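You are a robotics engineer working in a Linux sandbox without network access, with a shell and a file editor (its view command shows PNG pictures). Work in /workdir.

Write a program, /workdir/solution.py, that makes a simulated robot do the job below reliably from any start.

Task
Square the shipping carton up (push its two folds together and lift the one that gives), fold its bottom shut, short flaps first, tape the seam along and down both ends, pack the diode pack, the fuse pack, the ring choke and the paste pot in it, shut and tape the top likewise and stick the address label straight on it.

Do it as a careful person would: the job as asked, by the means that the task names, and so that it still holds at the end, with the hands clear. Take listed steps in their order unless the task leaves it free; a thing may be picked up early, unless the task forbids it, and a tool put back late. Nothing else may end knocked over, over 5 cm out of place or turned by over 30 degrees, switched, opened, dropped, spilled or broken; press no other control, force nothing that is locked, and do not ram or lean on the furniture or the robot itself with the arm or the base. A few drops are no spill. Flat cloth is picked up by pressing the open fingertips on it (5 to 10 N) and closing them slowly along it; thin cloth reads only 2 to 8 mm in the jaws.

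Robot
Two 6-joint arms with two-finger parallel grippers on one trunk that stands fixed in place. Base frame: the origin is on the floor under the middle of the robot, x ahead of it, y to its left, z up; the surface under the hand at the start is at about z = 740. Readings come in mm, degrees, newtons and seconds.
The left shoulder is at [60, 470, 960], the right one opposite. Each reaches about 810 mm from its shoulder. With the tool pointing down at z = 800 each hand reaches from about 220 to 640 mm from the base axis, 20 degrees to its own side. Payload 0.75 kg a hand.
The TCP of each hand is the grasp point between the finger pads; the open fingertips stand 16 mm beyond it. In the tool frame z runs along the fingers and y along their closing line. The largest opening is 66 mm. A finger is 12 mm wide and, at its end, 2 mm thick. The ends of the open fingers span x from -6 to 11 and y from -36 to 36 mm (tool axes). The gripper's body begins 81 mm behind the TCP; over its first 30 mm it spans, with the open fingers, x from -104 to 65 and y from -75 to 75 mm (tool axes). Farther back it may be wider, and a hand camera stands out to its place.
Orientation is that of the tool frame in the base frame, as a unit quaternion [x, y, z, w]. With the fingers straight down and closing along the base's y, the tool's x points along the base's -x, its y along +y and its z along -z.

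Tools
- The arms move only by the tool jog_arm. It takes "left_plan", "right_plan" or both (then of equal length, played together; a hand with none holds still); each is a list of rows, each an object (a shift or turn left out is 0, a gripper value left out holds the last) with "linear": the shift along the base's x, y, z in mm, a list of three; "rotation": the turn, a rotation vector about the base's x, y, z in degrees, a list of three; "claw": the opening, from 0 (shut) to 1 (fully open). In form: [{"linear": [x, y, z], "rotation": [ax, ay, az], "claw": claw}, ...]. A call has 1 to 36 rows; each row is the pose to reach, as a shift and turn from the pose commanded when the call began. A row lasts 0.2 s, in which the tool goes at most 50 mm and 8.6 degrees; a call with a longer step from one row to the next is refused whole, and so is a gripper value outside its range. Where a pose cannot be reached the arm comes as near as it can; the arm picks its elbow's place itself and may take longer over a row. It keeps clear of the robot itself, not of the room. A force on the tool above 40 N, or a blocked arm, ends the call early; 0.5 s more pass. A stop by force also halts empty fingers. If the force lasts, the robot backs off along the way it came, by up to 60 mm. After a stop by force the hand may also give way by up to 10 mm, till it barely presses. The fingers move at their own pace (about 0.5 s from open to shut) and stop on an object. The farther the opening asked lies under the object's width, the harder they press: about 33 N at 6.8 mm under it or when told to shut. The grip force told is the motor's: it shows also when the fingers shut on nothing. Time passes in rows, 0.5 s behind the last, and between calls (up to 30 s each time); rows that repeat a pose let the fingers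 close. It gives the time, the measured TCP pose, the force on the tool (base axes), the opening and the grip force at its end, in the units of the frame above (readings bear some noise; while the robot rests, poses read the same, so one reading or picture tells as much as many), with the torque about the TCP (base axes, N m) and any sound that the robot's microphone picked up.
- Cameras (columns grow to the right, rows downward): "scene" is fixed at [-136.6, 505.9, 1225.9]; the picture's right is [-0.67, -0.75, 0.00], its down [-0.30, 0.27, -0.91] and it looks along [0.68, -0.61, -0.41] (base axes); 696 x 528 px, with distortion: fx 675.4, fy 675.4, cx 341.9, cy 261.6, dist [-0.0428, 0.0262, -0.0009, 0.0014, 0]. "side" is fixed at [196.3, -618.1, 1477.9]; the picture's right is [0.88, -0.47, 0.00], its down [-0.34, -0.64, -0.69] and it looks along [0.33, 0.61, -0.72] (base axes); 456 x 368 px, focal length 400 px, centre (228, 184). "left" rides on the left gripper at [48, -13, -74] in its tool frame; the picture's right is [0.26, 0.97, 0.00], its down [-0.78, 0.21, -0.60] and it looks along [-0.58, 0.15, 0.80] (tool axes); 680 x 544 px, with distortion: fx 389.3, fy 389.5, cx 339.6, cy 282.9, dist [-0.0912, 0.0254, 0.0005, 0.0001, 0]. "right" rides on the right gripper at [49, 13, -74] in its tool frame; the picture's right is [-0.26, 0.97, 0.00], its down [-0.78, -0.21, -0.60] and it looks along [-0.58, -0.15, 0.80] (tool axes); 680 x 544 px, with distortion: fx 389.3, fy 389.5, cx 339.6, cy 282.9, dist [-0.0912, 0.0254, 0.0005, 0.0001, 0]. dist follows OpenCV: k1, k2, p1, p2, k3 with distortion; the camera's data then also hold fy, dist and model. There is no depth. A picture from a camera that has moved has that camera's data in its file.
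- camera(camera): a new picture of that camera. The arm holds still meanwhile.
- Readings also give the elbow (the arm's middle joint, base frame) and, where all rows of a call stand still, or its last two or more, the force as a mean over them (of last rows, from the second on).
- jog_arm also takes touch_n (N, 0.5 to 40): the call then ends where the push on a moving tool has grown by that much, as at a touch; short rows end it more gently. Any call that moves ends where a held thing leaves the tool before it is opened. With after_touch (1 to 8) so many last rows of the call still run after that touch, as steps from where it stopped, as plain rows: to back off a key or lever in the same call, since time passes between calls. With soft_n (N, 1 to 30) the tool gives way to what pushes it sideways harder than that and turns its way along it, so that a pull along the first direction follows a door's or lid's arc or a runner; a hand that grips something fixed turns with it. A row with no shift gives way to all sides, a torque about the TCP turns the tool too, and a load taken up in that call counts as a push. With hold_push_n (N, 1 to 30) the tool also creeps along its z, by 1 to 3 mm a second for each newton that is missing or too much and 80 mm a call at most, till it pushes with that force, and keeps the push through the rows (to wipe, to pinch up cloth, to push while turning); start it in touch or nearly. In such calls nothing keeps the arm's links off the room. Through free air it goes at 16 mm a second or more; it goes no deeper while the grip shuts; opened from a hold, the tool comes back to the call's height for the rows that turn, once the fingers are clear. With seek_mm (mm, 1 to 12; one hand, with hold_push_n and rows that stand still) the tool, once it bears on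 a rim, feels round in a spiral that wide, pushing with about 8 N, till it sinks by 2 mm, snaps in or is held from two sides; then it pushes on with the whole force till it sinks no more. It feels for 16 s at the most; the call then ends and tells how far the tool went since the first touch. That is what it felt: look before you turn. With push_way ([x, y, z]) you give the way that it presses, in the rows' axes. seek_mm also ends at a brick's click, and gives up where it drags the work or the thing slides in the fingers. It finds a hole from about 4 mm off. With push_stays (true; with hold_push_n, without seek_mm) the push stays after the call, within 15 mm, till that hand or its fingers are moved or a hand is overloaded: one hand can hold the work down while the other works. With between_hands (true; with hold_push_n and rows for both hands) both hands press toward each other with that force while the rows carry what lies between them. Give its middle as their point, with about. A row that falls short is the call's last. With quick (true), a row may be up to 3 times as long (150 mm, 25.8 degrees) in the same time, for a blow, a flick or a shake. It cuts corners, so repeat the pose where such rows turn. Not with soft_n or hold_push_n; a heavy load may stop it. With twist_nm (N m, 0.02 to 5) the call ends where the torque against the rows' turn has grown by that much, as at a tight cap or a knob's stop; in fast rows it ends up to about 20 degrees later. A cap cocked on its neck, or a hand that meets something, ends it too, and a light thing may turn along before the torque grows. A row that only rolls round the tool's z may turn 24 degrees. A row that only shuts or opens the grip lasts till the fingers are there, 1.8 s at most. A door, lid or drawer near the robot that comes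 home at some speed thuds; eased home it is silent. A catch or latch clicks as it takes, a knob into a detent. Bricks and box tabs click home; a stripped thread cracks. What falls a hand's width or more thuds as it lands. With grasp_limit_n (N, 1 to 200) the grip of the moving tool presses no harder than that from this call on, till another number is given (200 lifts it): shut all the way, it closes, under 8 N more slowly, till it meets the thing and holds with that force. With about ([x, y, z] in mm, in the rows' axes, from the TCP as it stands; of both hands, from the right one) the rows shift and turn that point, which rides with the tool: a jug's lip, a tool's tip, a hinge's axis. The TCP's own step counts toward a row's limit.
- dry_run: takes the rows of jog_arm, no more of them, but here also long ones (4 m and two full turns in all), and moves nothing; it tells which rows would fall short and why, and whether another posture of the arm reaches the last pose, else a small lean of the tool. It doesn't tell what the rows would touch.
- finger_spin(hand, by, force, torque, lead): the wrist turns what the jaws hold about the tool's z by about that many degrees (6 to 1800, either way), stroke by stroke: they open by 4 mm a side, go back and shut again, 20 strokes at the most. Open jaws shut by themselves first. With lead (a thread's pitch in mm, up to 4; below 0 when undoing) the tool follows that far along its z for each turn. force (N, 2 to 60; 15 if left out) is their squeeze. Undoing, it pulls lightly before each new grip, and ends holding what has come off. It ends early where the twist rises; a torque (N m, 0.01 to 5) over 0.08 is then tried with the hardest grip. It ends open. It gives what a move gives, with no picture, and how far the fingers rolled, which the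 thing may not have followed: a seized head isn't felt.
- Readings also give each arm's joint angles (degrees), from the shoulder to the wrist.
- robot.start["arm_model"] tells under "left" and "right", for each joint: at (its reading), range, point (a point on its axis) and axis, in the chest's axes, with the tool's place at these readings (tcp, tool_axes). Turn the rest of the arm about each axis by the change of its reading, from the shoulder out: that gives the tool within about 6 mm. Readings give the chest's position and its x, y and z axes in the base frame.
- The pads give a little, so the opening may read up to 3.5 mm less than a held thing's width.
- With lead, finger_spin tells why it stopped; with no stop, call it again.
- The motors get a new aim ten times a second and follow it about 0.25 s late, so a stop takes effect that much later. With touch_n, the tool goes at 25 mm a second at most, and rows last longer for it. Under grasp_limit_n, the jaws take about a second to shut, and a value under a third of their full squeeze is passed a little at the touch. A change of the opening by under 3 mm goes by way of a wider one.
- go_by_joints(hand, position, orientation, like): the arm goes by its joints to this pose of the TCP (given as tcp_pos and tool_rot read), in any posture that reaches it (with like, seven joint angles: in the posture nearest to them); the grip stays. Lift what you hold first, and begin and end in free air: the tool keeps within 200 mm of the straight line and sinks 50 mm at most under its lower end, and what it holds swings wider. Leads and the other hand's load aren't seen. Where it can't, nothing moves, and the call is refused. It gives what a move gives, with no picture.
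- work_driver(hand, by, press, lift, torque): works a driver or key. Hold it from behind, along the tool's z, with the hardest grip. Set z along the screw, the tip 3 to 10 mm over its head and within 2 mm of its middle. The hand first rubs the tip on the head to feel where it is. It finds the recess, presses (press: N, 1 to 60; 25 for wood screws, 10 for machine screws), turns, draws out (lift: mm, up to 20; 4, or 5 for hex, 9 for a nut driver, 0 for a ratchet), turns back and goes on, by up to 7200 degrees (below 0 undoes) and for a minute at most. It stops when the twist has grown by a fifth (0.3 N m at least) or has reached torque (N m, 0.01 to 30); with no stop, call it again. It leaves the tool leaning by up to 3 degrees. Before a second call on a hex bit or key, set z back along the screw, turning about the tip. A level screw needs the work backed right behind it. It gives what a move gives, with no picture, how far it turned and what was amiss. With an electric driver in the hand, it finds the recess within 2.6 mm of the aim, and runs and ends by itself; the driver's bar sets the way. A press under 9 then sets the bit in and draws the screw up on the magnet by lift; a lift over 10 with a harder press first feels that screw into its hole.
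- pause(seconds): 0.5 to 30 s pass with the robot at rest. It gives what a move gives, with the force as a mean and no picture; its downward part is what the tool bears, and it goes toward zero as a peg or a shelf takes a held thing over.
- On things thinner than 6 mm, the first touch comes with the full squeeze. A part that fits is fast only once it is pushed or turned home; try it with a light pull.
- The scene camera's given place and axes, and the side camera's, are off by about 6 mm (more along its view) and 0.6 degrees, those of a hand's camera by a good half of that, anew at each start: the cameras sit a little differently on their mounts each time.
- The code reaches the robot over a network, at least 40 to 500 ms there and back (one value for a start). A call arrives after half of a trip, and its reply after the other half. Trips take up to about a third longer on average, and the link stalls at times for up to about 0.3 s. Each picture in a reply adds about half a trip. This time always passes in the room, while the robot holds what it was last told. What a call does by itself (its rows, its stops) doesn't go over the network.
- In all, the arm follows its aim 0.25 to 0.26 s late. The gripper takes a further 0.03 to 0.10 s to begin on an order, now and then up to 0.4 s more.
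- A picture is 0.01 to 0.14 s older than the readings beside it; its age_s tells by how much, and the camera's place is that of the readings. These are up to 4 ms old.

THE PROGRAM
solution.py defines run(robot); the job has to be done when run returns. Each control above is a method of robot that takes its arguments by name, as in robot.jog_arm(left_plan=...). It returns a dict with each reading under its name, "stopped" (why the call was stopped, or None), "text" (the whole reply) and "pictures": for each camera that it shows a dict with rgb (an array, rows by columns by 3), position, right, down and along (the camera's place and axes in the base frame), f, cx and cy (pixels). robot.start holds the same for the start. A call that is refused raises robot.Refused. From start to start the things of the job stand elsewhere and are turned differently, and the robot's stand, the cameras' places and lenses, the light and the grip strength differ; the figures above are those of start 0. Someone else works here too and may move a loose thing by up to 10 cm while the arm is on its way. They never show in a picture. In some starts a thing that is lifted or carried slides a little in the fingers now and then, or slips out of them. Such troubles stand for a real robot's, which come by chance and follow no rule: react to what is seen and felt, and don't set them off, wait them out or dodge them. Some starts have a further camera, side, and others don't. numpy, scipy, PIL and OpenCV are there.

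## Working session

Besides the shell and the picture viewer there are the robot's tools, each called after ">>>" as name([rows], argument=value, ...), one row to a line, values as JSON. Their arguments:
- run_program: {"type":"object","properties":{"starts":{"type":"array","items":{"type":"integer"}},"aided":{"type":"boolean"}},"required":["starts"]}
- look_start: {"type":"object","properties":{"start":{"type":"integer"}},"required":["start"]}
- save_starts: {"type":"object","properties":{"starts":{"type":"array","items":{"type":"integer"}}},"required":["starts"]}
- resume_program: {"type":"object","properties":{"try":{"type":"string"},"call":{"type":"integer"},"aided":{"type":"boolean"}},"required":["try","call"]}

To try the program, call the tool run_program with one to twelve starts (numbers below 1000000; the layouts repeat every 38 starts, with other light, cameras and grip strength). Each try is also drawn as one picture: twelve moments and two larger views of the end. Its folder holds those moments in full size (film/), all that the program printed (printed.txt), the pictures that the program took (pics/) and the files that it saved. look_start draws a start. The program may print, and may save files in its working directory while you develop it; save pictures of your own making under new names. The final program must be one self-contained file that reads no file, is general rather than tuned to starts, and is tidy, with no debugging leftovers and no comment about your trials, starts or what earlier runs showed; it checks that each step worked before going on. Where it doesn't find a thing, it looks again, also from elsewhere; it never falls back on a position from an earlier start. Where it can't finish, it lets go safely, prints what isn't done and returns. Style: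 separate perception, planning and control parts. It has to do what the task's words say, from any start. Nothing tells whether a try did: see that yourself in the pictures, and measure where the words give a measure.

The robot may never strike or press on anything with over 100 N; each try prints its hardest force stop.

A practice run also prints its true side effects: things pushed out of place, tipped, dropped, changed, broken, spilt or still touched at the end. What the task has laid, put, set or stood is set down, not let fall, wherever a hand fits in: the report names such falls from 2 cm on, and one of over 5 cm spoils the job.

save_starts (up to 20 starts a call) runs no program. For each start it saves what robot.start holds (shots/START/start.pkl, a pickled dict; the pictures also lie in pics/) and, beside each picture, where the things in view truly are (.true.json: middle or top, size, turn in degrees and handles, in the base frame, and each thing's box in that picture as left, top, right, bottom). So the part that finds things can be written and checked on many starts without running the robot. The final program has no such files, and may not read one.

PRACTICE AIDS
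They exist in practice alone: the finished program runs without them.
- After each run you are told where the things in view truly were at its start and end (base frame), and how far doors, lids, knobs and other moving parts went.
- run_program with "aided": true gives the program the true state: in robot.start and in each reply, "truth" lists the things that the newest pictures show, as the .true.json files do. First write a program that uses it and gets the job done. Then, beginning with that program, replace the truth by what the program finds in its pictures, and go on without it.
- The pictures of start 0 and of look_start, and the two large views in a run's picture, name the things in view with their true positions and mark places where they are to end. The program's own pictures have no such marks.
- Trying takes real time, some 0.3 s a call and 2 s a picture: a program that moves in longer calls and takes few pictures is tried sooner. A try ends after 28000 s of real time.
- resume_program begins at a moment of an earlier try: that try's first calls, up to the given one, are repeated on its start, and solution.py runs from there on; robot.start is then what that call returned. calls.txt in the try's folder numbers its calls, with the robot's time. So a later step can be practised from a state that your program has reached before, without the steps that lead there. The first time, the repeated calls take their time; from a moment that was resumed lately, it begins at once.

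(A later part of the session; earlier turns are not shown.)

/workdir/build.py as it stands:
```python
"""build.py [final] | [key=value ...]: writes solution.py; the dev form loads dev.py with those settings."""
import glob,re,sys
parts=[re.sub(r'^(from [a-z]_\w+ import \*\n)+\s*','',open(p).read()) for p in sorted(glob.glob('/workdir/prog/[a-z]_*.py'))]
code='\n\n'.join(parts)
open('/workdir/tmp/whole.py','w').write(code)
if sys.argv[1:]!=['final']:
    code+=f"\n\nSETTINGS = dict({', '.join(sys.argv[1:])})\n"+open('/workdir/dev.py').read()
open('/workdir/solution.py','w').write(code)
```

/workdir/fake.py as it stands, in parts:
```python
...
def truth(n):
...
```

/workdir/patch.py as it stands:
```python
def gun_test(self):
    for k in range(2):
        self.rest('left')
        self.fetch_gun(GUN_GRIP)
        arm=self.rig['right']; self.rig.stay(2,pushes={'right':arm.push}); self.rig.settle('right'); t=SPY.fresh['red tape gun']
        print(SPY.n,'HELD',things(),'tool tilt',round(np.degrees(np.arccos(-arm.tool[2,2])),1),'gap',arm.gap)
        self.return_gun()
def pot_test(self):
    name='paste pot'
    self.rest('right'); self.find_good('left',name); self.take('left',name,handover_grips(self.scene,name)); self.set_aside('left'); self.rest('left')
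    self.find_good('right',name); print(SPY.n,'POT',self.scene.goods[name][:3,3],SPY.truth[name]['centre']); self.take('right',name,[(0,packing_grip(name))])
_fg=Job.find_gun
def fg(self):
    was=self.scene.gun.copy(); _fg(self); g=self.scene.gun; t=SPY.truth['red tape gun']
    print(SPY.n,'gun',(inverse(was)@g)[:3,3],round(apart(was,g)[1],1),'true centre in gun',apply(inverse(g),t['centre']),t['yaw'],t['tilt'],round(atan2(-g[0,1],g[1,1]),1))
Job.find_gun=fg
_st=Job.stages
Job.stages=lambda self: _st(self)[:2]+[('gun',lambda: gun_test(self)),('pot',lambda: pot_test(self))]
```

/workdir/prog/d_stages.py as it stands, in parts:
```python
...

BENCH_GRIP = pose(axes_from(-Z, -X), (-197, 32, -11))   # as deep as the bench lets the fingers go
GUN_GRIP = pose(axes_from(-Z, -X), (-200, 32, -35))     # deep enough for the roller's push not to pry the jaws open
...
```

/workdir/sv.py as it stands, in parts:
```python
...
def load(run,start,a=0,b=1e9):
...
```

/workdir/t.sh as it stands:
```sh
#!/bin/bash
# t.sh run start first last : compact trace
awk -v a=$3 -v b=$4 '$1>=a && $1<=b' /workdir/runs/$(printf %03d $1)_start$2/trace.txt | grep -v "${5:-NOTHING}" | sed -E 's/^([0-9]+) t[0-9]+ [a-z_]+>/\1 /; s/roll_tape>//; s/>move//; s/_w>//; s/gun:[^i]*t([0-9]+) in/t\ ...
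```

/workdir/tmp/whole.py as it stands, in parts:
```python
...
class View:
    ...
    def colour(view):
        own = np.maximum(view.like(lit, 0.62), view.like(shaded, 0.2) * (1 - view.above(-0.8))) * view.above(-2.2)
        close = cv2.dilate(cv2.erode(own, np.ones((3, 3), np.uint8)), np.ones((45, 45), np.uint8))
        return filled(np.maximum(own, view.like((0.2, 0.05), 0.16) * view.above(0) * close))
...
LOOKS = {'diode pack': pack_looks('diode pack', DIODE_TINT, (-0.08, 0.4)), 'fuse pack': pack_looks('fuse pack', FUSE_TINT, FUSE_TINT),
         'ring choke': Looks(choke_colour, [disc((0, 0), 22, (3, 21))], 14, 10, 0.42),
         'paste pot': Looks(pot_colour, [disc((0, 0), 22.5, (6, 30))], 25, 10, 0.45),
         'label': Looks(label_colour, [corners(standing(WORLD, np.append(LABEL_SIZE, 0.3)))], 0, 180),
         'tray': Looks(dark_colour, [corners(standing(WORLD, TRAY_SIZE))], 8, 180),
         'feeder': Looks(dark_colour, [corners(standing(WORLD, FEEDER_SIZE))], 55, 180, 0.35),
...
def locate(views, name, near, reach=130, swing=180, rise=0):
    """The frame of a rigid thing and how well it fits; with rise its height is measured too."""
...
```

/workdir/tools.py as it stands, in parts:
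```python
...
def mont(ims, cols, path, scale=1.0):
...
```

```bash
cd /workdir && F='s/(bbf|fbf|lbf|rbf|btf|ftf|ltf|rtf|lw|rw|bw)=-?[0-9]+ //g; s/ c\[[^]]*\]y-?[0-9]+t[0-9]+//'; ./t.sh 75 18 113 121 | sed -E "$F"; echo; ./t.sh 75 28 166 172 | sed -E "$F"; sed -n 675,775p prog/d_stages.py; ls -la runs/075_start9/shots.pkl
```

```text
114 raise_gun>grip_gun |r [421 -451 754] e[0 -3 1] F[2 0 3] g43.7/0 t0 tool[-46 12 1] M-0.00
115 raise_gun>grip_gun>settle |r [420 -446 752] e[-1 3 0] F[4 1 4] g43.7/0 t0 tool[-49 7 -1] M-0.05
116 raise_gun>grip_gun>settle |r [419 -447 752] e[-1 1 -1] F[0 1 2] g43.7/0 t0 tool[-48 9 -1] M-0.09
117 raise_gun>grip_gun |r [419 -448 743] e[-1 0 2] F[-6 -1 17] g42.9/0 t0 tool[-48 11 -11] M-0.05
118 raise_gun>grip_gun>close>stay |r [420 -446 743] e[0 0 0] F[-4 0 -3] g22.8/0 t0 tool[-48 9 -10] M-0.07
119 withdraw>stay |r [420 -446 743] e[-1 0 0] F[-3 0 -1] g37.3/0 
120 withdraw |r [420 -447 786] e[0 0 -2] F[-1 0 -7] g37.3/0 
121 withdraw |r [419 -447 832] e[-2 -1 -1] F[1 0 -7] g37.3/0 

166 fetch_gun>hang_gun |r [442 -482 1014] e[1 0 1] F[8 -6 -9] g21.6/29 t90 tool[-51 14 -17] M0.11
167 hang_gun |r [529 -543 1014] e[0 0 1] F[-9 7 -2] g21.6/29 t91 tool[-51 12 -16] M0.03
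168 move |r [481 -403 859] e[0 2 0] F[14 -2 -4] g21.6/29 t36 tool[-51 9 -10] M0.22
169 move |r [383 -520 741] e[1 -1 3] F[-3 1 23] g21.6/29 t2 tool[-44 14 -13] M-0.04
170 stay |r [382 -520 739] e[0 0 0] F[-2 0 1] g34.5/0 t0 tool[-43 14 -13] M-0.01
171 withdraw |r [385 -520 786] e[3 0 2] F[0 0 -8] g34.5/0 t0 tool[-40 14 34] M0.03
172 withdraw>return_gun |r [384 -520 740] e[2 0 1] F[2 -1 5] g34.7/1 t0 tool[-41 14 -13] M-0.03
PACKING_LEAN = 30


def grip_of(name, lean, roll, height, offset=0):
    """The tool in the good's frame: jaws level and across it, the wrist leaning toward +x, the tip at that height."""
    middle = (height + GOODS[name][2]) / 2
    return with_tip_at(leaning(0, lean, roll), np.array([offset - (middle - height) * sin(lean) / cos(lean), 0, height]))


def turned_goods(name, frame):
    """The frames that look alike to the hand."""
    return [frame @ flat_pose(0, 0, 0, yaw) for yaw in range(0, 360, 20 if name in ROUND else 180)]


def plan_taking(scene, hand, name, frame, grips):
    """The tool takes a height above the good. Jaws may come in askew, as the good turns into them."""
    def tool(value, height):
        return shifted(value[0], height * Z)

    if not grips:
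        return Plan(-99, {}), None
    askew = [(0, WORLD)] if name in ROUND else [(abs(yaw) / 4 + abs(tilt) / 2 + (shift > 0) * 2, pose(rot_z(yaw) @ rot_x(tilt), shift * X))
                                                for yaw in (0, -10, 10, -17, 17) for tilt in (0, -8, 8, -16, 16) for shift in (0, 12)]
    centre = pose(None, GOODS[name][2] / 2 * Z)
    options = [(cost + extra, (turned @ centre @ twist @ inverse(centre) @ grip, grip)) for cost, grip in grips
               for turned in turned_goods(name, frame) for extra, twist in askew]
    others = replace(scene, goods={other: place for other, place in scene.goods.items() if other != name})
    touched = ('table',) + ('tray',) * (scene.tray is not None)
    plan = plan_hands(others, [(0,), (50,)], None, Wish(hand, tool, options, taking_gap(name), STRETCHED_ELBOW), touched=touched)
    return plan, plan.tools[hand].args[0][1]


def taking_gap(name):
    return min(GOODS[name][1] + 20, FULL_GAP) if name in GOODS else 20


def handover_spots(scene, name):
    """Frames on the bench with room for a good and for the right hand that takes it, each with a cost."""
    spots = [(abs(y + 90) / 100, flat_pose(x, y, scene.table, toward_shoulder('left', np.array([x, y, 0])) + swing))
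             for x in (scene.edge[0, 3] + 65, 400, 460, 520) for y in (-20, -60, -100, -140, -180) for swing in (0, -25)]
    frames, blocks = np.array([frame for _, frame in spots]), scene.blocks('table', name)
    reach = Reach('right', blocks, gap=FULL_GAP)
    grip = packing_grip('ring choke')
    room = np.maximum(*(reach.margins((frames @ turned @ grip)[:, None]) for turned in (WORLD, flat_pose(0, 0, 0, 180))))
    return list(itertools.compress(spots, (room > 10) & (block_gaps(frames[:, None, :3, 3], 0, blocks) > 55)))


def plan_handover(scene, name, grips, hand='left'):
    """Where a hand sets a thing down; the tool takes a height above that place."""
    def tool(value, height):
        return shifted(value, height * Z)

    options = [(cost + extra, frame @ turned @ grip) for cost, frame in handover_spots(scene, name) for extra, grip in grips
               for turned in (WORLD, flat_pose(0, 0, 0, 180))[:1 + (hand == 'right' or name == 'label')]]
    if not options:
        return Plan(-99, {})
    return plan_hands(scene, [(0,), (50,)], None, Wish(hand, tool, options, FULL_GAP), touched=('table',))


def handover_grips(scene, name):
    """The left hand's grips on a good, each with a cost that also tells how well it can then be set down."""
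    grips = [grip_of(name, lean, roll, 4 if name == 'ring choke' else 8) for lean in (18, 26, 34, 42, 50, 57) for roll in (0, 180)]
    scores = [plan_handover(scene, name, [(0, grip)]).score for grip in grips]
    return [(max(ENOUGH - score, 0) + index / 4, grip) for index, (score, grip) in enumerate(zip(scores, grips)) if score > 0]


def packing_grip(name):
    """High on the good and toward its outer end, so that the gripper's body just passes over the long flap."""
    return grip_of(name, PACKING_LEAN, 0, 6 if name == 'ring choke' else 13, abs(SLOTS[name][1]) - 43)


def slot_of(carton, name):
    along, across = SLOTS[name]
    return carton.frame @ flat_pose(along, across, -SHORT_HINGE, -90 * np.sign(across))


def plan_placing(scene, carton, name):
    """The hand enters steeply and near the middle, and leans over once its camera is between the flaps.

    The tool takes the height above the slot.
    """
    along, across = SLOTS[name]
    grip, tilt = packing_grip(name), (abs(along) - 14) / 2

    def tool(_, height):
        steeper, inward, nearer = (np.interp(height, (0, 16, 36), shares) for shares in ((0, 6, 12), (0, 4, 8), (0, 0, 0.5)))
        rotation = rot_y(-np.sign(along) * tilt * (1 - nearer)) @ rot_z(-90 * np.sign(across))
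        floor = -SHORT_HINGE + 4 + GOODS[name][1] / 2 * sin(tilt)
        tip = apply(pose(rotation, (along * (1 - nearer), across - np.sign(across) * inward, floor + height)) @ grip, FINGERTIP)
        return carton.frame @ with_tip_at(rotation @ rot_y(-steeper) @ grip[:3, :3], tip)

    return plan_hands(replace(scene, goods={}), [(170,), (36,), (0,)], None, Wish('right', tool, [(0, None)], FULL_GAP, standoff=0))


def packing_scores(scene, carton, names):
    yield room_score(scene, carton)
    for name in names:
        yield plan_placing(scene, carton, name).score
    yield plan_handover(replace(scene, carton=carton), 'diode pack', [(0, grip_of('diode pack', 34, roll, 8)) for roll in (0, 180)]).score


-rw-r--r-- 1 agent agent 18557764 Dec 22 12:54 runs/075_start9/shots.pkl
```

```bash
cd /workdir && rm patch.py && sed -i 's/(-197, 32, -11))   # as deep/(-197, 32, -10))   # as deep/' prog/d_stages.py && cat > tmp/v5.py <<'EOF'
from sv import *
V=[v for v in load(75,9,160,200) if 'find_good' in v.tag or 'confirm' in v.tag and 'take' in v.tag]
ims=[]
for v in V:
    g=v.scene.goods['paste pot']; f,q=locate([v],'paste pot',g,125); print(v.n,v.tag,f[:3,3].round(),round(q,2),v.truth['paste pot']['centre'])
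    m=(LOOKS['paste pot'].colour(v)*v.seen*127+127).astype(np.uint8); ims+=[v.rgb,np.dstack([m]*3)]
mont(ims,4,'tmp/a.png',.45)
for s in (16,18,25,28,4,5,7):
    try: V=[v for v in load(75,s,160,400) if 'find_good' in v.tag][:1]
    except Exception as e: continue
    for v in V:
        f,q=locate([v],'paste pot',v.scene.goods['paste pot'],125); print(s,f[:3,3].round(),round(q,2),v.truth['paste pot']['centre'])
EOF
./py tmp/v5.py; python build.py
```

```text
177 find_good>find>look>init [617. 165. 745.] 0.77 [620.0, 170.0, 760.0]
179 take>confirm>init [618. 162. 745.] 0.43 [620.0, 170.0, 760.0]
189 find_good>find>look>init [286. -97. 740.] 0.8 [293.0, -96.0, 755.0]
191 take>confirm>init [283. -95. 740.] 0.51 [293.0, -96.0, 755.0]
16 [663.  98. 746.] 0.67 [660.0, 94.0, 760.0]
18 [681. 308. 744.] 0.82 [680.0, 302.0, 760.0]
25 [611. 220. 744.] 0.81 [608.0, 227.0, 760.0]
28 [655. 254. 741.] 0.8 [652.0, 251.0, 760.0]
4 [487. 110. 743.] 0.75 [482.0, 115.0, 760.0]
5 [579.  97. 743.] 0.81 [577.0, 96.0, 760.0]
7 [632. 311. 744.] 0.87 [634.0, 313.0, 760.0]
```

View /workdir/tmp/a.png

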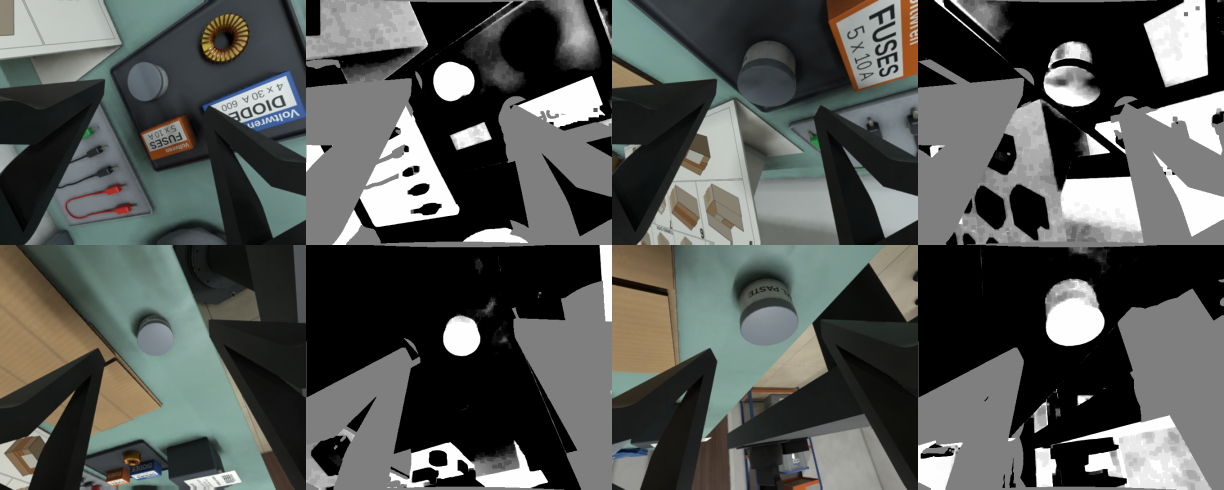

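>>> run_program(starts=[44,51,54,60,65,67,31,32,33,34,35,36], aided=true)

```text
start 44: the program ran to its end; ended at 1967 s after 884 calls; force stops 0; side effects: none; picture: runs/076_start44/film.png
truly, at the start (base frame, mm): shipping carton middle [537.0, -134.0, 742.0], turned -103.0 degrees; diode pack middle [612.0, 157.0, 759.0], turned -95.0 degrees; shipping carton inside top [498.0, -125.0, 813.0], turned -103.0 degrees; fuse pack middle [604.0, 61.0, 760.0], turned -95.0 degrees; ring choke middle [537.0, 167.0, 756.0], turned -95.0 degrees; paste pot middle [528.0, 72.0, 760.0], turned -95.0 degrees; address label middle [353.0, 90.0, 815.0], turned -79.0 degrees; label feeder middle [379.0, 95.0, 777.0], turned -79.0 degrees; shipping carton front bottom flap middle [457.0, -116.0, 742.0], turned to 0.0 degrees (shut 90.0, open 0.0); shipping carton left bottom flap middle [468.0, -87.0, 748.0], turned to 0.0 degrees (shut 90.0, open 0.0); shipping carton back bottom flap middle [426.0, -252.0, 751.0], turned to 0.0 degrees (shut 90.0, open 0.0); shipping carton right bottom flap middle [423.0, -282.0, 744.0], turned to -0.0 degrees (shut 90.0, open 0.0); shipping carton left wall middle [544.0, -105.0, 748.0], turned to 2.0 degrees (shut 90.0, open 0.0); shipping carton back wall middle [505.0, -270.0, 751.0], turned to 178.0 degrees (shut 90.0, open 0.0); shipping carton right wall middle [498.0, -300.0, 744.0], turned to 2.0 degrees (shut 90.0, open 0.0); shipping carton left top flap middle [619.0, -122.0, 748.0], turned to 0.0 degrees (shut 90.0, open 0.0)
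truly, at the end (base frame, mm): shipping carton middle [416.0, -194.0, 787.0], turned 156.0 degrees; diode pack middle [478.0, -118.0, 761.0], turned -113.0 degrees; shipping carton inside top [444.0, -129.0, 748.0], turned 156.0 degrees; fuse pack middle [436.0, -84.0, 761.0], turned 63.0 degrees; ring choke middle [445.0, -178.0, 757.0], turned 100.0 degrees; paste pot middle [393.0, -156.0, 762.0], turned 143.0 degrees; address label middle [453.0, -111.0, 835.0], turned -113.0 degrees; shipping carton front top flap middle [430.0, -162.0, 833.0], turned to 90.2 degrees (shut 90.0, open 0.0); shipping carton right top flap middle [383.0, -102.0, 829.0], turned to 89.8 degrees (shut 90.0, open 0.0); shipping carton left top flap middle [504.0, -155.0, 829.0], turned to 89.8 degrees (shut 90.0, open 0.0); shipping carton back top flap middle [458.0, -95.0, 833.0], turned to 90.2 degrees (shut 90.0, open 0.0); shipping carton front bottom flap middle [430.0, -162.0, 742.0], turned to 90.0 degrees (shut 90.0, open 0.0); shipping carton right wall middle [351.0, -87.0, 787.0], turned to 89.4 degrees (shut 90.0, open 0.0); label feeder middle [368.0, 94.0, 777.0], turned -79.0 degrees; shipping carton left wall middle [537.0, -169.0, 787.0], turned to 89.4 degrees (shut 90.0, open 0.0); shipping carton left bottom flap middle [504.0, -155.0, 745.0], turned to 89.7 degrees (shut 90.0, open 0.0)
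truly, parts that move: shipping carton front bottom flap turns from 90 (shut) to 0 (open) degrees: 0 at the start, -1.2 to 90.4 on the way, 90 at the end; shipping carton left bottom flap turns from 90 (shut) to 0 (open) degrees: 0 at the start, 0 to 118.4 on the way, 89.7 at the end; shipping carton back bottom flap turns from 90 (shut) to 0 (open) degrees: 0 at the start, -0.1 to 90.6 on the way, 90 at the end; shipping carton right bottom flap turns from 90 (shut) to 0 (open) degrees: -0 at the start, -0 to 125.6 on the way, 89.7 at the end; shipping carton left wall turns from 90 (shut) to 0 (open) degrees: 2 at the start, 2 to 135 on the way, 89.4 at the end; shipping carton back wall turns from 90 (shut) to 0 (open) degrees: 178 at the start, 45 to 178 on the way, 90.6 at the end; shipping carton right wall turns from 90 (shut) to 0 (open) degrees: 2 at the start, 2 to 135 on the way, 89.4 at the end; shipping carton left top flap turns from 90 (shut) to 0 (open) degrees: 0 at the start, -0.1 to 126.5 on the way, 89.8 at the end

start 51: the program ran to its end; ended at 2081 s after 927 calls; force stops 0; side effects: none; picture: runs/076_start51/film.png
truly, at the start (base frame, mm): shipping carton middle [528.0, -190.0, 742.0], turned -93.0 degrees; diode pack middle [629.0, 85.0, 759.0], turned 165.0 degrees; shipping carton inside top [488.0, -188.0, 813.0], turned -93.0 degrees; fuse pack middle [535.0, 109.0, 760.0], turned 165.0 degrees; ring choke middle [651.0, 157.0, 756.0], turned 165.0 degrees; paste pot middle [559.0, 182.0, 760.0], turned 165.0 degrees; address label middle [350.0, 76.0, 815.0], turned -72.0 degrees; shipping carton left bottom flap middle [452.0, -156.0, 748.0], turned to 0.0 degrees (shut 90.0, open 0.0); shipping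 carton front bottom flap middle [447.0, -186.0, 742.0], turned to 0.0 degrees (shut 90.0, open 0.0); shipping carton back bottom flap middle [440.0, -326.0, 751.0], turned to 0.0 degrees (shut 90.0, open 0.0); shipping carton left wall middle [529.0, -160.0, 748.0], turned to 2.0 degrees (shut 90.0, open 0.0); shipping carton right bottom flap middle [442.0, -356.0, 744.0], turned to -0.0 degrees (shut 90.0, open 0.0); shipping carton back wall middle [521.0, -330.0, 751.0], turned to 178.0 degrees (shut 90.0, open 0.0); shipping carton right wall middle [520.0, -360.0, 744.0], turned to 2.0 degrees (shut 90.0, open 0.0); shipping carton left top flap middle [607.0, -164.0, 748.0], turned to 0.0 degrees (shut 90.0, open 0.0); shipping carton front top flap middle [609.0, -194.0, 742.0], turned to 0.0 degrees (shut 90.0, open 0.0)
truly, at the end (base frame, mm): shipping carton middle [402.0, -203.0, 787.0], turned 154.0 degrees; diode pack middle [464.0, -121.0, 760.0], turned -114.0 degrees; shipping carton inside top [434.0, -138.0, 748.0], turned 154.0 degrees; fuse pack middle [422.0, -93.0, 761.0], turned 67.0 degrees; ring choke middle [430.0, -186.0, 757.0], turned 21.0 degrees; paste pot middle [379.0, -160.0, 762.0], turned 25.0 degrees; address label middle [440.0, -118.0, 835.0], turned -115.0 degrees; shipping carton front top flap middle [418.0, -171.0, 833.0], turned to 90.2 degrees (shut 90.0, open 0.0); shipping carton left top flap middle [490.0, -167.0, 829.0], turned to 89.9 degrees (shut 90.0, open 0.0); shipping carton right top flap middle [372.0, -107.0, 829.0], turned to 89.9 degrees (shut 90.0, open 0.0); shipping carton back top flap middle [443.0, -103.0, 833.0], turned to 90.2 degrees (shut 90.0, open 0.0); shipping carton front bottom flap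 middle [418.0, -171.0, 742.0], turned to 90.0 degrees (shut 90.0, open 0.0); shipping carton left wall middle [522.0, -181.0, 787.0], turned to 87.3 degrees (shut 90.0, open 0.0); shipping carton right wall middle [339.0, -93.0, 787.0], turned to 87.3 degrees (shut 90.0, open 0.0); label feeder middle [380.0, 86.0, 777.0], turned -74.0 degrees; shipping carton left bottom flap middle [490.0, -167.0, 745.0], turned to 89.7 degrees (shut 90.0, open 0.0)
truly, parts that move: shipping carton left bottom flap turns from 90 (shut) to 0 (open) degrees: 0 at the start, 0 to 118.5 on the way, 89.7 at the end; shipping carton front bottom flap turns from 90 (shut) to 0 (open) degrees: 0 at the start, -3.2 to 90.4 on the way, 90 at the end; shipping carton back bottom flap turns from 90 (shut) to 0 (open) degrees: 0 at the start, -3.5 to 90.5 on the way, 90 at the end; shipping carton left wall turns from 90 (shut) to 0 (open) degrees: 2 at the start, 2 to 92.1 on the way, 87.3 at the end; shipping carton right bottom flap turns from 90 (shut) to 0 (open) degrees: -0 at the start, -0.2 to 125.9 on the way, 89.7 at the end; shipping carton back wall turns from 90 (shut) to 0 (open) degrees: 178 at the start, 45 to 178 on the way, 92.7 at the end; shipping carton right wall turns from 90 (shut) to 0 (open) degrees: 2 at the start, 2 to 135 on the way, 87.3 at the end; shipping carton left top flap turns from 90 (shut) to 0 (open) degrees: 0 at the start, 0 to 131.8 on the way, 89.9 at the end

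start 54: the program ran to its end; ended at 2167 s after 840 calls; force stops 0; side effects: none; picture: runs/076_start54/film.png
truly, at the start (base frame, mm): shipping carton middle [497.0, -196.0, 742.0], turned -110.0 degrees; diode pack middle [552.0, 144.0, 759.0], turned 15.0 degrees; shipping carton inside top [459.0, -182.0, 813.0], turned -110.0 degrees; fuse pack middle [645.0, 169.0, 760.0], turned 15.0 degrees; ring choke middle [568.0, 69.0, 756.0], turned 15.0 degrees; paste pot middle [660.0, 94.0, 760.0], turned 15.0 degrees; address label middle [364.0, 50.0, 815.0], turned -90.0 degrees; shipping carton front bottom flap middle [420.0, -168.0, 742.0], turned to 0.0 degrees (shut 90.0, open 0.0); shipping carton left bottom flap middle [434.0, -141.0, 748.0], turned to 0.0 degrees (shut 90.0, open 0.0); shipping carton back bottom flap middle [373.0, -300.0, 751.0], turned to 0.0 degrees (shut 90.0, open 0.0); shipping carton right bottom flap middle [366.0, -330.0, 744.0], turned to -0.0 degrees (shut 90.0, open 0.0); shipping carton left wall middle [507.0, -168.0, 748.0], turned to 2.0 degrees (shut 90.0, open 0.0); shipping carton back wall middle [449.0, -327.0, 751.0], turned to 178.0 degrees (shut 90.0, open 0.0); label feeder middle [390.0, 50.0, 777.0], turned -90.0 degrees; shipping carton left top flap middle [580.0, -194.0, 748.0], turned to 0.0 degrees (shut 90.0, open 0.0); shipping carton front top flap middle [573.0, -223.0, 742.0], turned to 0.0 degrees (shut 90.0, open 0.0)
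truly, at the end (base frame, mm): shipping carton middle [445.0, -207.0, 787.0], turned 169.0 degrees; diode pack middle [493.0, -114.0, 761.0], turned 82.0 degrees; shipping carton inside top [458.0, -137.0, 748.0], turned 169.0 degrees; fuse pack middle [428.0, -94.0, 762.0], turned 80.0 degrees; ring choke middle [469.0, -182.0, 757.0], turned -145.0 degrees; paste pot middle [412.0, -171.0, 762.0], turned -105.0 degrees; address label middle [456.0, -114.0, 835.0], turned -100.0 degrees; shipping carton front top flap middle [452.0, -172.0, 833.0], turned to 90.1 degrees (shut 90.0, open 0.0); shipping carton right top flap middle [391.0, -122.0, 829.0], turned to 89.7 degrees (shut 90.0, open 0.0); shipping carton right wall middle [355.0, -117.0, 787.0], turned to 87.2 degrees (shut 90.0, open 0.0); shipping carton left top flap middle [520.0, -150.0, 829.0], turned to 89.7 degrees (shut 90.0, open 0.0); shipping carton back top flap middle [459.0, -100.0, 833.0], turned to 90.0 degrees (shut 90.0, open 0.0); shipping carton front bottom flap middle [452.0, -172.0, 742.0], turned to 90.0 degrees (shut 90.0, open 0.0); red tape gun middle [496.0, -581.0, 769.0], turned 1.0 degrees; shipping carton left wall middle [555.0, -155.0, 787.0], turned to 87.2 degrees (shut 90.0, open 0.0); label feeder middle [390.0, 52.0, 777.0], turned -88.0 degrees
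truly, parts that move: shipping carton front bottom flap turns from 90 (shut) to 0 (open) degrees: 0 at the start, -0.8 to 90.4 on the way, 90 at the end; shipping carton left bottom flap turns from 90 (shut) to 0 (open) degrees: 0 at the start, 0 to 117.9 on the way, 89.7 at the end; shipping carton back bottom flap turns from 90 (shut) to 0 (open) degrees: 0 at the start, -0.7 to 90.5 on the way, 90 at the end; shipping carton right bottom flap turns from 90 (shut) to 0 (open) degrees: -0 at the start, -0.2 to 125.9 on the way, 89.7 at the end; shipping carton left wall turns from 90 (shut) to 0 (open) degrees: 2 at the start, 2 to 135 on the way, 87.2 at the end; shipping carton back wall turns from 90 (shut) to 0 (open) degrees: 178 at the start, 45 to 178 on the way, 92.8 at the end; shipping carton left top flap turns from 90 (shut) to 0 (open) degrees: 0 at the start, 0 to 126.2 on the way, 89.7 at the end; shipping carton front top flap turns from 90 (shut) to 0 (open) degrees: 0 at the start, -1.3 to 90.4 on the way, 90.1 at the end

start 60: the program ran to its end; ended at 2414 s after 990 calls; force stops 0; side effects: none; picture: runs/076_start60/film.png
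truly, at the start (base frame, mm): shipping carton middle [459.0, -131.0, 742.0], turned -106.0 degrees; diode pack middle [608.0, 157.0, 759.0], turned -90.0 degrees; shipping carton inside top [421.0, -120.0, 813.0], turned -106.0 degrees; fuse pack middle [608.0, 60.0, 760.0], turned -90.0 degrees; ring choke middle [532.0, 160.0, 756.0], turned -90.0 degrees; paste pot middle [532.0, 65.0, 760.0], turned -90.0 degrees; address label middle [348.0, 103.0, 815.0], turned -101.0 degrees; label feeder middle [373.0, 98.0, 777.0], turned -101.0 degrees; shipping carton front bottom flap middle [381.0, -109.0, 742.0], turned to 0.0 degrees (shut 90.0, open 0.0); shipping carton left bottom flap middle [392.0, -81.0, 748.0], turned to 0.0 degrees (shut 90.0, open 0.0); shipping carton back bottom flap middle [343.0, -244.0, 751.0], turned to 0.0 degrees (shut 90.0, open 0.0); shipping carton right bottom flap middle [339.0, -274.0, 744.0], turned to -0.0 degrees (shut 90.0, open 0.0); shipping carton left wall middle [467.0, -102.0, 748.0], turned to 2.0 degrees (shut 90.0, open 0.0); shipping carton back wall middle [421.0, -265.0, 751.0], turned to 178.0 degrees (shut 90.0, open 0.0); goods tray middle [570.0, 115.0, 746.0], turned -90.0 degrees; shipping carton right wall middle [413.0, -295.0, 744.0], turned to 2.0 degrees (shut 90.0, open 0.0)
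truly, at the end (base frame, mm): shipping carton middle [399.0, -205.0, 787.0], turned 157.0 degrees; diode pack middle [455.0, -120.0, 760.0], turned 67.0 degrees; shipping carton inside top [427.0, -139.0, 748.0], turned 157.0 degrees; fuse pack middle [405.0, -92.0, 762.0], turned 68.0 degrees; ring choke middle [424.0, -185.0, 757.0], turned 121.0 degrees; paste pot middle [373.0, -163.0, 762.0], turned 108.0 degrees; address label middle [431.0, -115.0, 835.0], turned -111.0 degrees; shipping carton front top flap middle [413.0, -172.0, 833.0], turned to 90.1 degrees (shut 90.0, open 0.0); shipping carton left top flap middle [484.0, -164.0, 829.0], turned to 89.9 degrees (shut 90.0, open 0.0); shipping carton right top flap middle [363.0, -111.0, 829.0], turned to 89.9 degrees (shut 90.0, open 0.0); shipping carton back top flap middle [435.0, -103.0, 833.0], turned to 90.2 degrees (shut 90.0, open 0.0); shipping carton front bottom flap middle [413.0, -172.0, 742.0], turned to 90.0 degrees (shut 90.0, open 0.0); red tape gun middle [505.0, -536.0, 769.0], turned -6.0 degrees; label feeder middle [349.0, 107.0, 777.0], turned -102.0 degrees; shipping carton right wall middle [330.0, -98.0, 787.0], turned to 87.3 degrees (shut 90.0, open 0.0); shipping carton left wall middle [518.0, -176.0, 787.0], turned to 87.3 degrees (shut 90.0, open 0.0)
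truly, parts that move: shipping carton front bottom flap turns from 90 (shut) to 0 (open) degrees: 0 at the start, -2.9 to 90.4 on the way, 90 at the end; shipping carton left bottom flap turns from 90 (shut) to 0 (open) degrees: 0 at the start, 0 to 118 on the way, 89.7 at the end; shipping carton back bottom flap turns from 90 (shut) to 0 (open) degrees: 0 at the start, -3.5 to 90.5 on the way, 90 at the end; shipping carton right bottom flap turns from 90 (shut) to 0 (open) degrees: -0 at the start, -0.3 to 125.3 on the way, 89.7 at the end; shipping carton left wall turns from 90 (shut) to 0 (open) degrees: 2 at the start, 2 to 92.1 on the way, 87.3 at the end; shipping carton back wall turns from 90 (shut) to 0 (open) degrees: 178 at the start, 45 to 178 on the way, 92.7 at the end; shipping carton right wall turns from 90 (shut) to 0 (open) degrees: 2 at the start, 2 to 135 on the way, 87.3 at the end; shipping carton right top flap turns from 90 (shut) to 0 (open) degrees: -0 at the start, -0.1 to 118.3 on the way, 89.9 at the end

start 65: the program ran to its end; ended at 1297 s after 548 calls; force stops 0; side effects: none; picture: runs/076_start65/film.png
truly, at the start (base frame, mm): shipping carton middle [388.0, -102.0, 742.0], turned -59.0 degrees; diode pack middle [620.0, 235.0, 759.0], turned -86.0 degrees; shipping carton inside top [354.0, -123.0, 813.0], turned -59.0 degrees; fuse pack middle [627.0, 138.0, 760.0], turned -86.0 degrees; ring choke middle [544.0, 233.0, 756.0], turned -86.0 degrees; paste pot middle [551.0, 138.0, 760.0], turned -86.0 degrees; address label middle [328.0, 143.0, 815.0], turned -76.0 degrees; label feeder middle [353.0, 149.0, 777.0], turned -76.0 degrees; shipping carton left bottom flap middle [306.0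, -116.0, 748.0], turned to 0.0 degrees (shut 90.0, open 0.0); goods tray middle [585.0, 190.0, 746.0], turned -86.0 degrees; shipping carton left top flap middle [439.0, -37.0, 748.0], turned to 0.0 degrees (shut 90.0, open 0.0); shipping carton front bottom flap middle [318.0, -144.0, 742.0], turned to 0.0 degrees (shut 90.0, open 0.0); shipping carton left wall middle [373.0, -76.0, 748.0], turned to 2.0 degrees (shut 90.0, open 0.0); shipping carton front top flap middle [458.0, -60.0, 742.0], turned to 0.0 degrees (shut 90.0, open 0.0); shipping carton back bottom flap middle [390.0, -264.0, 751.0], turned to 0.0 degrees (shut 90.0, open 0.0); shipping carton back wall middle [460.0, -222.0, 751.0], turned to 178.0 degrees (shut 90.0, open 0.0)
truly, at the end (base frame, mm): shipping carton middle [417.0, -225.0, 856.0], turned 1.0 degrees; diode pack middle [620.0, 235.0, 759.0], turned -86.0 degrees; shipping carton inside top [416.0, -153.0, 896.0], turned 1.0 degrees; fuse pack middle [627.0, 138.0, 760.0], turned -86.0 degrees; ring choke middle [544.0, 233.0, 756.0], turned -86.0 degrees; paste pot middle [551.0, 138.0, 760.0], turned -86.0 degrees; address label middle [330.0, 145.0, 815.0], turned -76.0 degrees; shipping carton front bottom flap middle [417.0, -189.0, 902.0], turned to 90.3 degrees (shut 90.0, open 0.0); shipping carton left bottom flap middle [353.0, -155.0, 898.0], turned to 90.0 degrees (shut 90.0, open 0.0); shipping carton left wall middle [318.0, -154.0, 856.0], turned to 87.4 degrees (shut 90.0, open 0.0); shipping carton front top flap middle [417.0, -225.0, 775.0], turned to -0.2 degrees (shut 90.0, open 0.0); shipping carton back bottom flap middle [422.0, -117.0, 902.0], turned to 90.3 degrees (shut 90.0, open 0.0); red tape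 gun middle [522.0, -483.0, 789.0], turned 164.0 degrees; shipping carton left top flap middle [318.0, -154.0, 779.0], turned to -0.0 degrees (shut 90.0, open 0.0); label feeder middle [355.0, 151.0, 777.0], turned -76.0 degrees; shipping carton right wall middle [521.0, -152.0, 856.0], turned to 87.4 degrees (shut 90.0, open 0.0)
truly, parts that move: shipping carton left bottom flap turns from 90 (shut) to 0 (open) degrees: 0 at the start, 0 to 117.6 on the way, 90 at the end; shipping carton left top flap turns from 90 (shut) to 0 (open) degrees: 0 at the start, 0 to 0 on the way, -0 at the end; shipping carton front bottom flap turns from 90 (shut) to 0 (open) degrees: 0 at the start, -3.9 to 90.4 on the way, 90.3 at the end; shipping carton left wall turns from 90 (shut) to 0 (open) degrees: 2 at the start, 2 to 135 on the way, 87.4 at the end; shipping carton front top flap turns from 90 (shut) to 0 (open) degrees: 0 at the start, -1.7 to 3.1 on the way, -0.2 at the end; shipping carton back bottom flap turns from 90 (shut) to 0 (open) degrees: 0 at the start, -4.9 to 90.5 on the way, 90.3 at the end; shipping carton back wall turns from 90 (shut) to 0 (open) degrees: 178 at the start, 45 to 178 on the way, 92.6 at the end; shipping carton back top flap turns from 90 (shut) to 0 (open) degrees: 0 at the start, 0 to 4.5 on the way, 1.9 at the end

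start 67: the program ran to its end; ended at 1780 s after 802 calls; force stops 0; side effects: none; picture: runs/076_start67/film.png
truly, at the start (base frame, mm): shipping carton middle [477.0, -68.0, 742.0], turned -77.0 degrees; diode pack middle [608.0, 207.0, 759.0], turned -90.0 degrees; shipping carton inside top [438.0, -77.0, 813.0], turned -77.0 degrees; fuse pack middle [608.0, 110.0, 760.0], turned -90.0 degrees; ring choke middle [532.0, 210.0, 756.0], turned -90.0 degrees; paste pot middle [532.0, 115.0, 760.0], turned -90.0 degrees; address label middle [359.0, 151.0, 815.0], turned -115.0 degrees; label feeder middle [383.0, 140.0, 777.0], turned -115.0 degrees; shipping carton left bottom flap middle [394.0, -56.0, 748.0], turned to 0.0 degrees (shut 90.0, open 0.0); shipping carton front bottom flap middle [397.0, -86.0, 742.0], turned to 0.0 degrees (shut 90.0, open 0.0); shipping carton back bottom flap middle [429.0, -222.0, 751.0], turned to 0.0 degrees (shut 90.0, open 0.0); shipping carton left wall middle [470.0, -38.0, 748.0], turned to 2.0 degrees (shut 90.0, open 0.0); shipping carton right bottom flap middle [440.0, -251.0, 744.0], turned to -0.0 degrees (shut 90.0, open 0.0); goods tray middle [570.0, 165.0, 746.0], turned -90.0 degrees; shipping carton back wall middle [508.0, -204.0, 751.0], turned to 178.0 degrees (shut 90.0, open 0.0); shipping carton right wall middle [515.0, -233.0, 744.0], turned to 2.0 degrees (shut 90.0, open 0.0)
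truly, at the end (base frame, mm): shipping carton middle [407.0, -204.0, 787.0], turned 158.0 degrees; diode pack middle [463.0, -120.0, 760.0], turned 70.0 degrees; shipping carton inside top [434.0, -137.0, 748.0], turned 158.0 degrees; fuse pack middle [411.0, -93.0, 762.0], turned -111.0 degrees; ring choke middle [432.0, -183.0, 757.0], turned -179.0 degrees; paste pot middle [379.0, -165.0, 762.0], turned 82.0 degrees; address label middle [433.0, -114.0, 835.0], turned -111.0 degrees; shipping carton front top flap middle [420.0, -171.0, 833.0], turned to 90.1 degrees (shut 90.0, open 0.0); red tape gun middle [476.0, -429.0, 769.0], turned -19.0 degrees; shipping carton right top flap middle [370.0, -110.0, 829.0], turned to 89.8 degrees (shut 90.0, open 0.0); shipping carton left top flap middle [492.0, -162.0, 829.0], turned to 89.8 degrees (shut 90.0, open 0.0); label feeder middle [382.0, 147.0, 777.0], turned -116.0 degrees; shipping carton back top flap middle [441.0, -101.0, 833.0], turned to 90.1 degrees (shut 90.0, open 0.0); shipping carton front bottom flap middle [420.0, -171.0, 742.0], turned to 90.0 degrees (shut 90.0, open 0.0); shipping carton right wall middle [336.0, -98.0, 787.0], turned to 87.3 degrees (shut 90.0, open 0.0); shipping carton left wall middle [525.0, -174.0, 787.0], turned to 87.3 degrees (shut 90.0, open 0.0)
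truly, parts that move: shipping carton left bottom flap turns from 90 (shut) to 0 (open) degrees: 0 at the start, 0 to 125.6 on the way, 89.7 at the end; shipping carton front bottom flap turns from 90 (shut) to 0 (open) degrees: 0 at the start, -0.6 to 90.4 on the way, 90 at the end; shipping carton back bottom flap turns from 90 (shut) to 0 (open) degrees: 0 at the start, -1.4 to 90.5 on the way, 90 at the end; shipping carton left wall turns from 90 (shut) to 0 (open) degrees: 2 at the start, 2 to 135 on the way, 87.3 at the end; shipping carton right bottom flap turns from 90 (shut) to 0 (open) degrees: -0 at the start, -0.6 to 126 on the way, 89.7 at the end; shipping carton back wall turns from 90 (shut) to 0 (open) degrees: 178 at the start, 45 to 178 on the way, 92.7 at the end; shipping carton right wall turns from 90 (shut) to 0 (open) degrees: 2 at the start, 2 to 135 on the way, 87.3 at the end; shipping carton left top flap turns from 90 (shut) to 0 (open) degrees: 0 at the start, 0 to 126.8 on the way, 89.8 at the end

start 31: the program ran to its end; ended at 1846 s after 821 calls; force stops 0; side effects: none; picture: runs/076_start31/film.png
truly, at the start (base frame, mm): shipping carton middle [397.0, -101.0, 742.0], turned -93.0 degrees; diode pack middle [513.0, 246.0, 759.0], turned 2.0 degrees; shipping carton inside top [358.0, -99.0, 813.0], turned -93.0 degrees; fuse pack middle [610.0, 249.0, 760.0], turned 2.0 degrees; ring choke middle [512.0, 169.0, 756.0], turned 2.0 degrees; paste pot middle [607.0, 173.0, 760.0], turned 2.0 degrees; address label middle [314.0, 200.0, 815.0], turned -90.0 degrees; shipping carton left bottom flap middle [321.0, -67.0, 748.0], turned to 0.0 degrees (shut 90.0, open 0.0); shipping carton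 left wall middle [399.0, -71.0, 748.0], turned to 2.0 degrees (shut 90.0, open 0.0); shipping carton front bottom flap middle [316.0, -97.0, 742.0], turned to 0.0 degrees (shut 90.0, open 0.0); label feeder middle [340.0, 200.0, 777.0], turned -90.0 degrees; shipping carton left top flap middle [476.0, -74.0, 748.0], turned to 0.0 degrees (shut 90.0, open 0.0); shipping carton front top flap middle [479.0, -104.0, 742.0], turned to 0.0 degrees (shut 90.0, open 0.0); shipping carton back bottom flap middle [310.0, -237.0, 751.0], turned to 0.0 degrees (shut 90.0, open 0.0); shipping carton back wall middle [391.0, -240.0, 751.0], turned to 178.0 degrees (shut 90.0, open 0.0); shipping carton right bottom flap middle [312.0, -267.0, 744.0], turned to -0.0 degrees (shut 90.0, open 0.0)
truly, at the end (base frame, mm): shipping carton middle [417.0, -176.0, 787.0], turned 158.0 degrees; diode pack middle [473.0, -90.0, 760.0], turned -110.0 degrees; shipping carton inside top [444.0, -110.0, 748.0], turned 158.0 degrees; fuse pack middle [419.0, -65.0, 762.0], turned -113.0 degrees; ring choke middle [444.0, -159.0, 757.0], turned -115.0 degrees; paste pot middle [389.0, -138.0, 762.0], turned 165.0 degrees; address label middle [449.0, -88.0, 835.0], turned -111.0 degrees; red tape gun middle [445.0, -430.0, 769.0], turned 1.0 degrees; label feeder middle [340.0, 200.0, 777.0], turned -90.0 degrees; shipping carton front top flap middle [430.0, -143.0, 833.0], turned to 90.1 degrees (shut 90.0, open 0.0); shipping carton left top flap middle [502.0, -135.0, 829.0], turned to 89.8 degrees (shut 90.0, open 0.0); shipping carton right top flap middle [381.0, -82.0, 829.0], turned to 89.8 degrees (shut 90.0, open 0.0); shipping carton front bottom flap middle [430.0, -143.0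, 742.0], turned to 90.0 degrees (shut 90.0, open 0.0); shipping carton back top flap middle [452.0, -74.0, 833.0], turned to 90.2 degrees (shut 90.0, open 0.0); shipping carton right wall middle [347.0, -69.0, 787.0], turned to 87.3 degrees (shut 90.0, open 0.0); shipping carton left wall middle [535.0, -147.0, 787.0], turned to 87.3 degrees (shut 90.0, open 0.0)
truly, parts that move: shipping carton left bottom flap turns from 90 (shut) to 0 (open) degrees: 0 at the start, 0 to 119.1 on the way, 89.7 at the end; shipping carton left wall turns from 90 (shut) to 0 (open) degrees: 2 at the start, 2 to 135 on the way, 87.3 at the end; shipping carton front bottom flap turns from 90 (shut) to 0 (open) degrees: 0 at the start, -3.8 to 90.4 on the way, 90 at the end; shipping carton left top flap turns from 90 (shut) to 0 (open) degrees: 0 at the start, 0 to 131.4 on the way, 89.8 at the end; shipping carton front top flap turns from 90 (shut) to 0 (open) degrees: 0 at the start, -1.9 to 90.4 on the way, 90.1 at the end; shipping carton back bottom flap turns from 90 (shut) to 0 (open) degrees: 0 at the start, -4.7 to 90.5 on the way, 90 at the end; shipping carton back wall turns from 90 (shut) to 0 (open) degrees: 178 at the start, 45 to 178 on the way, 92.7 at the end; shipping carton right bottom flap turns from 90 (shut) to 0 (open) degrees: -0 at the start, -0.5 to 125.7 on the way, 89.7 at the end

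start 32: the program ran to its end; ended at 2267 s after 884 calls; force stops 0; side effects: none; picture: runs/076_start32/film.png
truly, at the start (base frame, mm): shipping carton middle [432.0, -132.0, 742.0], turned -101.0 degrees; diode pack middle [608.0, 157.0, 759.0], turned -90.0 degrees; shipping carton inside top [393.0, -124.0, 813.0], turned -101.0 degrees; fuse pack middle [608.0, 60.0, 760.0], turned -90.0 degrees; ring choke middle [532.0, 160.0, 756.0], turned -90.0 degrees; paste pot middle [532.0, 65.0, 760.0], turned -90.0 degrees; address label middle [360.0, 126.0, 815.0], turned -89.0 degrees; label feeder middle [386.0, 126.0, 777.0], turned -89.0 degrees; shipping carton left bottom flap middle [361.0, -88.0, 748.0], turned to 0.0 degrees (shut 90.0, open 0.0); shipping carton front bottom flap middle [352.0, -117.0, 742.0], turned to 0.0 degrees (shut 90.0, open 0.0); goods tray middle [570.0, 115.0, 746.0], turned -90.0 degrees; shipping carton left wall middle [437.0, -102.0, 748.0], turned to 2.0 degrees (shut 90.0, open 0.0); shipping carton back bottom flap middle [326.0, -254.0, 751.0], turned to 0.0 degrees (shut 90.0, open 0.0); shipping carton right bottom flap middle [324.0, -284.0, 744.0], turned to -0.0 degrees (shut 90.0, open 0.0); shipping carton left top flap middle [513.0, -116.0, 748.0], turned to 0.0 degrees (shut 90.0, open 0.0); shipping carton back wall middle [406.0, -269.0, 751.0], turned to 178.0 degrees (shut 90.0, open 0.0)
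truly, at the end (base frame, mm): shipping carton middle [398.0, -207.0, 787.0], turned 168.0 degrees; diode pack middle [448.0, -115.0, 761.0], turned -101.0 degrees; shipping carton inside top [413.0, -137.0, 748.0], turned 168.0 degrees; fuse pack middle [384.0, -92.0, 762.0], turned 73.0 degrees; ring choke middle [419.0, -180.0, 757.0], turned 154.0 degrees; paste pot middle [363.0, -169.0, 762.0], turned 89.0 degrees; address label middle [413.0, -115.0, 835.0], turned -100.0 degrees; shipping carton front top flap middle [405.0, -173.0, 833.0], turned to 90.0 degrees (shut 90.0, open 0.0); shipping carton right top flap middle [345.0, -121.0, 829.0], turned to 89.7 degrees (shut 90.0, open 0.0); red tape gun middle [468.0, -495.0, 769.0], turned 6.0 degrees; shipping carton left top flap middle [474.0, -152.0, 829.0], turned to 89.7 degrees (shut 90.0, open 0.0); shipping carton back top flap middle [414.0, -101.0, 833.0], turned to 90.0 degrees (shut 90.0, open 0.0); label feeder middle [375.0, 130.0, 777.0], turned -90.0 degrees; shipping carton right wall middle [310.0, -115.0, 787.0], turned to 87.3 degrees (shut 90.0, open 0.0); shipping carton front bottom flap middle [405.0, -173.0, 742.0], turned to 90.0 degrees (shut 90.0, open 0.0); shipping carton left wall middle [509.0, -158.0, 787.0], turned to 87.3 degrees (shut 90.0, open 0.0)
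truly, parts that move: shipping carton left bottom flap turns from 90 (shut) to 0 (open) degrees: 0 at the start, 0 to 118.7 on the way, 89.7 at the end; shipping carton front bottom flap turns from 90 (shut) to 0 (open) degrees: 0 at the start, -2.5 to 90.4 on the way, 90 at the end; shipping carton left wall turns from 90 (shut) to 0 (open) degrees: 2 at the start, 2 to 91.9 on the way, 87.3 at the end; shipping carton back bottom flap turns from 90 (shut) to 0 (open) degrees: 0 at the start, -14 to 90.5 on the way, 90 at the end; shipping carton right bottom flap turns from 90 (shut) to 0 (open) degrees: -0 at the start, -0 to 125.8 on the way, 89.7 at the end; shipping carton left top flap turns from 90 (shut) to 0 (open) degrees: 0 at the start, -0.2 to 126.3 on the way, 89.7 at the end; shipping carton back wall turns from 90 (shut) to 0 (open) degrees: 178 at the start, 45 to 178 on the way, 92.7 at the end; shipping carton right wall turns from 90 (shut) to 0 (open) degrees: 2 at the start, 2 to 135 on the way, 87.3 at the end

start 33: the program ran to its end; ended at 2207 s after 848 calls; force stops 0; side effects: none; picture: runs/076_start33/film.png
truly, at the start (base frame, mm): shipping carton middle [458.0, -36.0, 742.0], turned -75.0 degrees; diode pack middle [608.0, 257.0, 759.0], turned -90.0 degrees; shipping carton inside top [420.0, -46.0, 813.0], turned -75.0 degrees; fuse pack middle [608.0, 160.0, 760.0], turned -90.0 degrees; ring choke middle [532.0, 260.0, 756.0], turned -90.0 degrees; paste pot middle [532.0, 165.0, 760.0], turned -90.0 degrees; address label middle [360.0, 196.0, 815.0], turned -65.0 degrees; shipping carton left bottom flap middle [375.0, -26.0, 748.0], turned to 0.0 degrees (shut 90.0, open 0.0); shipping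 carton front bottom flap middle [379.0, -57.0, 742.0], turned to 0.0 degrees (shut 90.0, open 0.0); label feeder middle [384.0, 207.0, 777.0], turned -65.0 degrees; shipping carton back bottom flap middle [415.0, -192.0, 751.0], turned to 0.0 degrees (shut 90.0, open 0.0); shipping carton left wall middle [450.0, -6.0, 748.0], turned to 2.0 degrees (shut 90.0, open 0.0); shipping carton right bottom flap middle [427.0, -220.0, 744.0], turned to -0.0 degrees (shut 90.0, open 0.0); shipping carton back wall middle [494.0, -171.0, 751.0], turned to 178.0 degrees (shut 90.0, open 0.0); shipping carton right wall middle [502.0, -200.0, 744.0], turned to 2.0 degrees (shut 90.0, open 0.0); shipping carton left top flap middle [525.0, 14.0, 748.0], turned to 0.0 degrees (shut 90.0, open 0.0)
truly, at the end (base frame, mm): shipping carton middle [401.0, -200.0, 787.0], turned 154.0 degrees; diode pack middle [463.0, -123.0, 760.0], turned 61.0 degrees; shipping carton inside top [433.0, -136.0, 748.0], turned 154.0 degrees; fuse pack middle [414.0, -92.0, 762.0], turned 62.0 degrees; ring choke middle [430.0, -178.0, 757.0], turned 74.0 degrees; paste pot middle [379.0, -155.0, 762.0], turned 61.0 degrees; address label middle [436.0, -112.0, 835.0], turned -116.0 degrees; shipping carton front top flap middle [417.0, -168.0, 833.0], turned to 90.1 degrees (shut 90.0, open 0.0); label feeder middle [384.0, 207.0, 777.0], turned -65.0 degrees; red tape gun middle [488.0, -467.0, 769.0], turned -1.0 degrees; shipping carton left top flap middle [489.0, -165.0, 829.0], turned to 89.8 degrees (shut 90.0, open 0.0); shipping carton right top flap middle [371.0, -104.0, 829.0], turned to 89.8 degrees (shut 90.0, open 0.0); shipping carton back top flap middle [443.0, -101.0, 833.0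], turned to 90.1 degrees (shut 90.0, open 0.0); shipping carton front bottom flap middle [417.0, -168.0, 742.0], turned to 90.0 degrees (shut 90.0, open 0.0); shipping carton left wall middle [521.0, -179.0, 787.0], turned to 87.4 degrees (shut 90.0, open 0.0); shipping carton right wall middle [339.0, -89.0, 787.0], turned to 87.4 degrees (shut 90.0, open 0.0)
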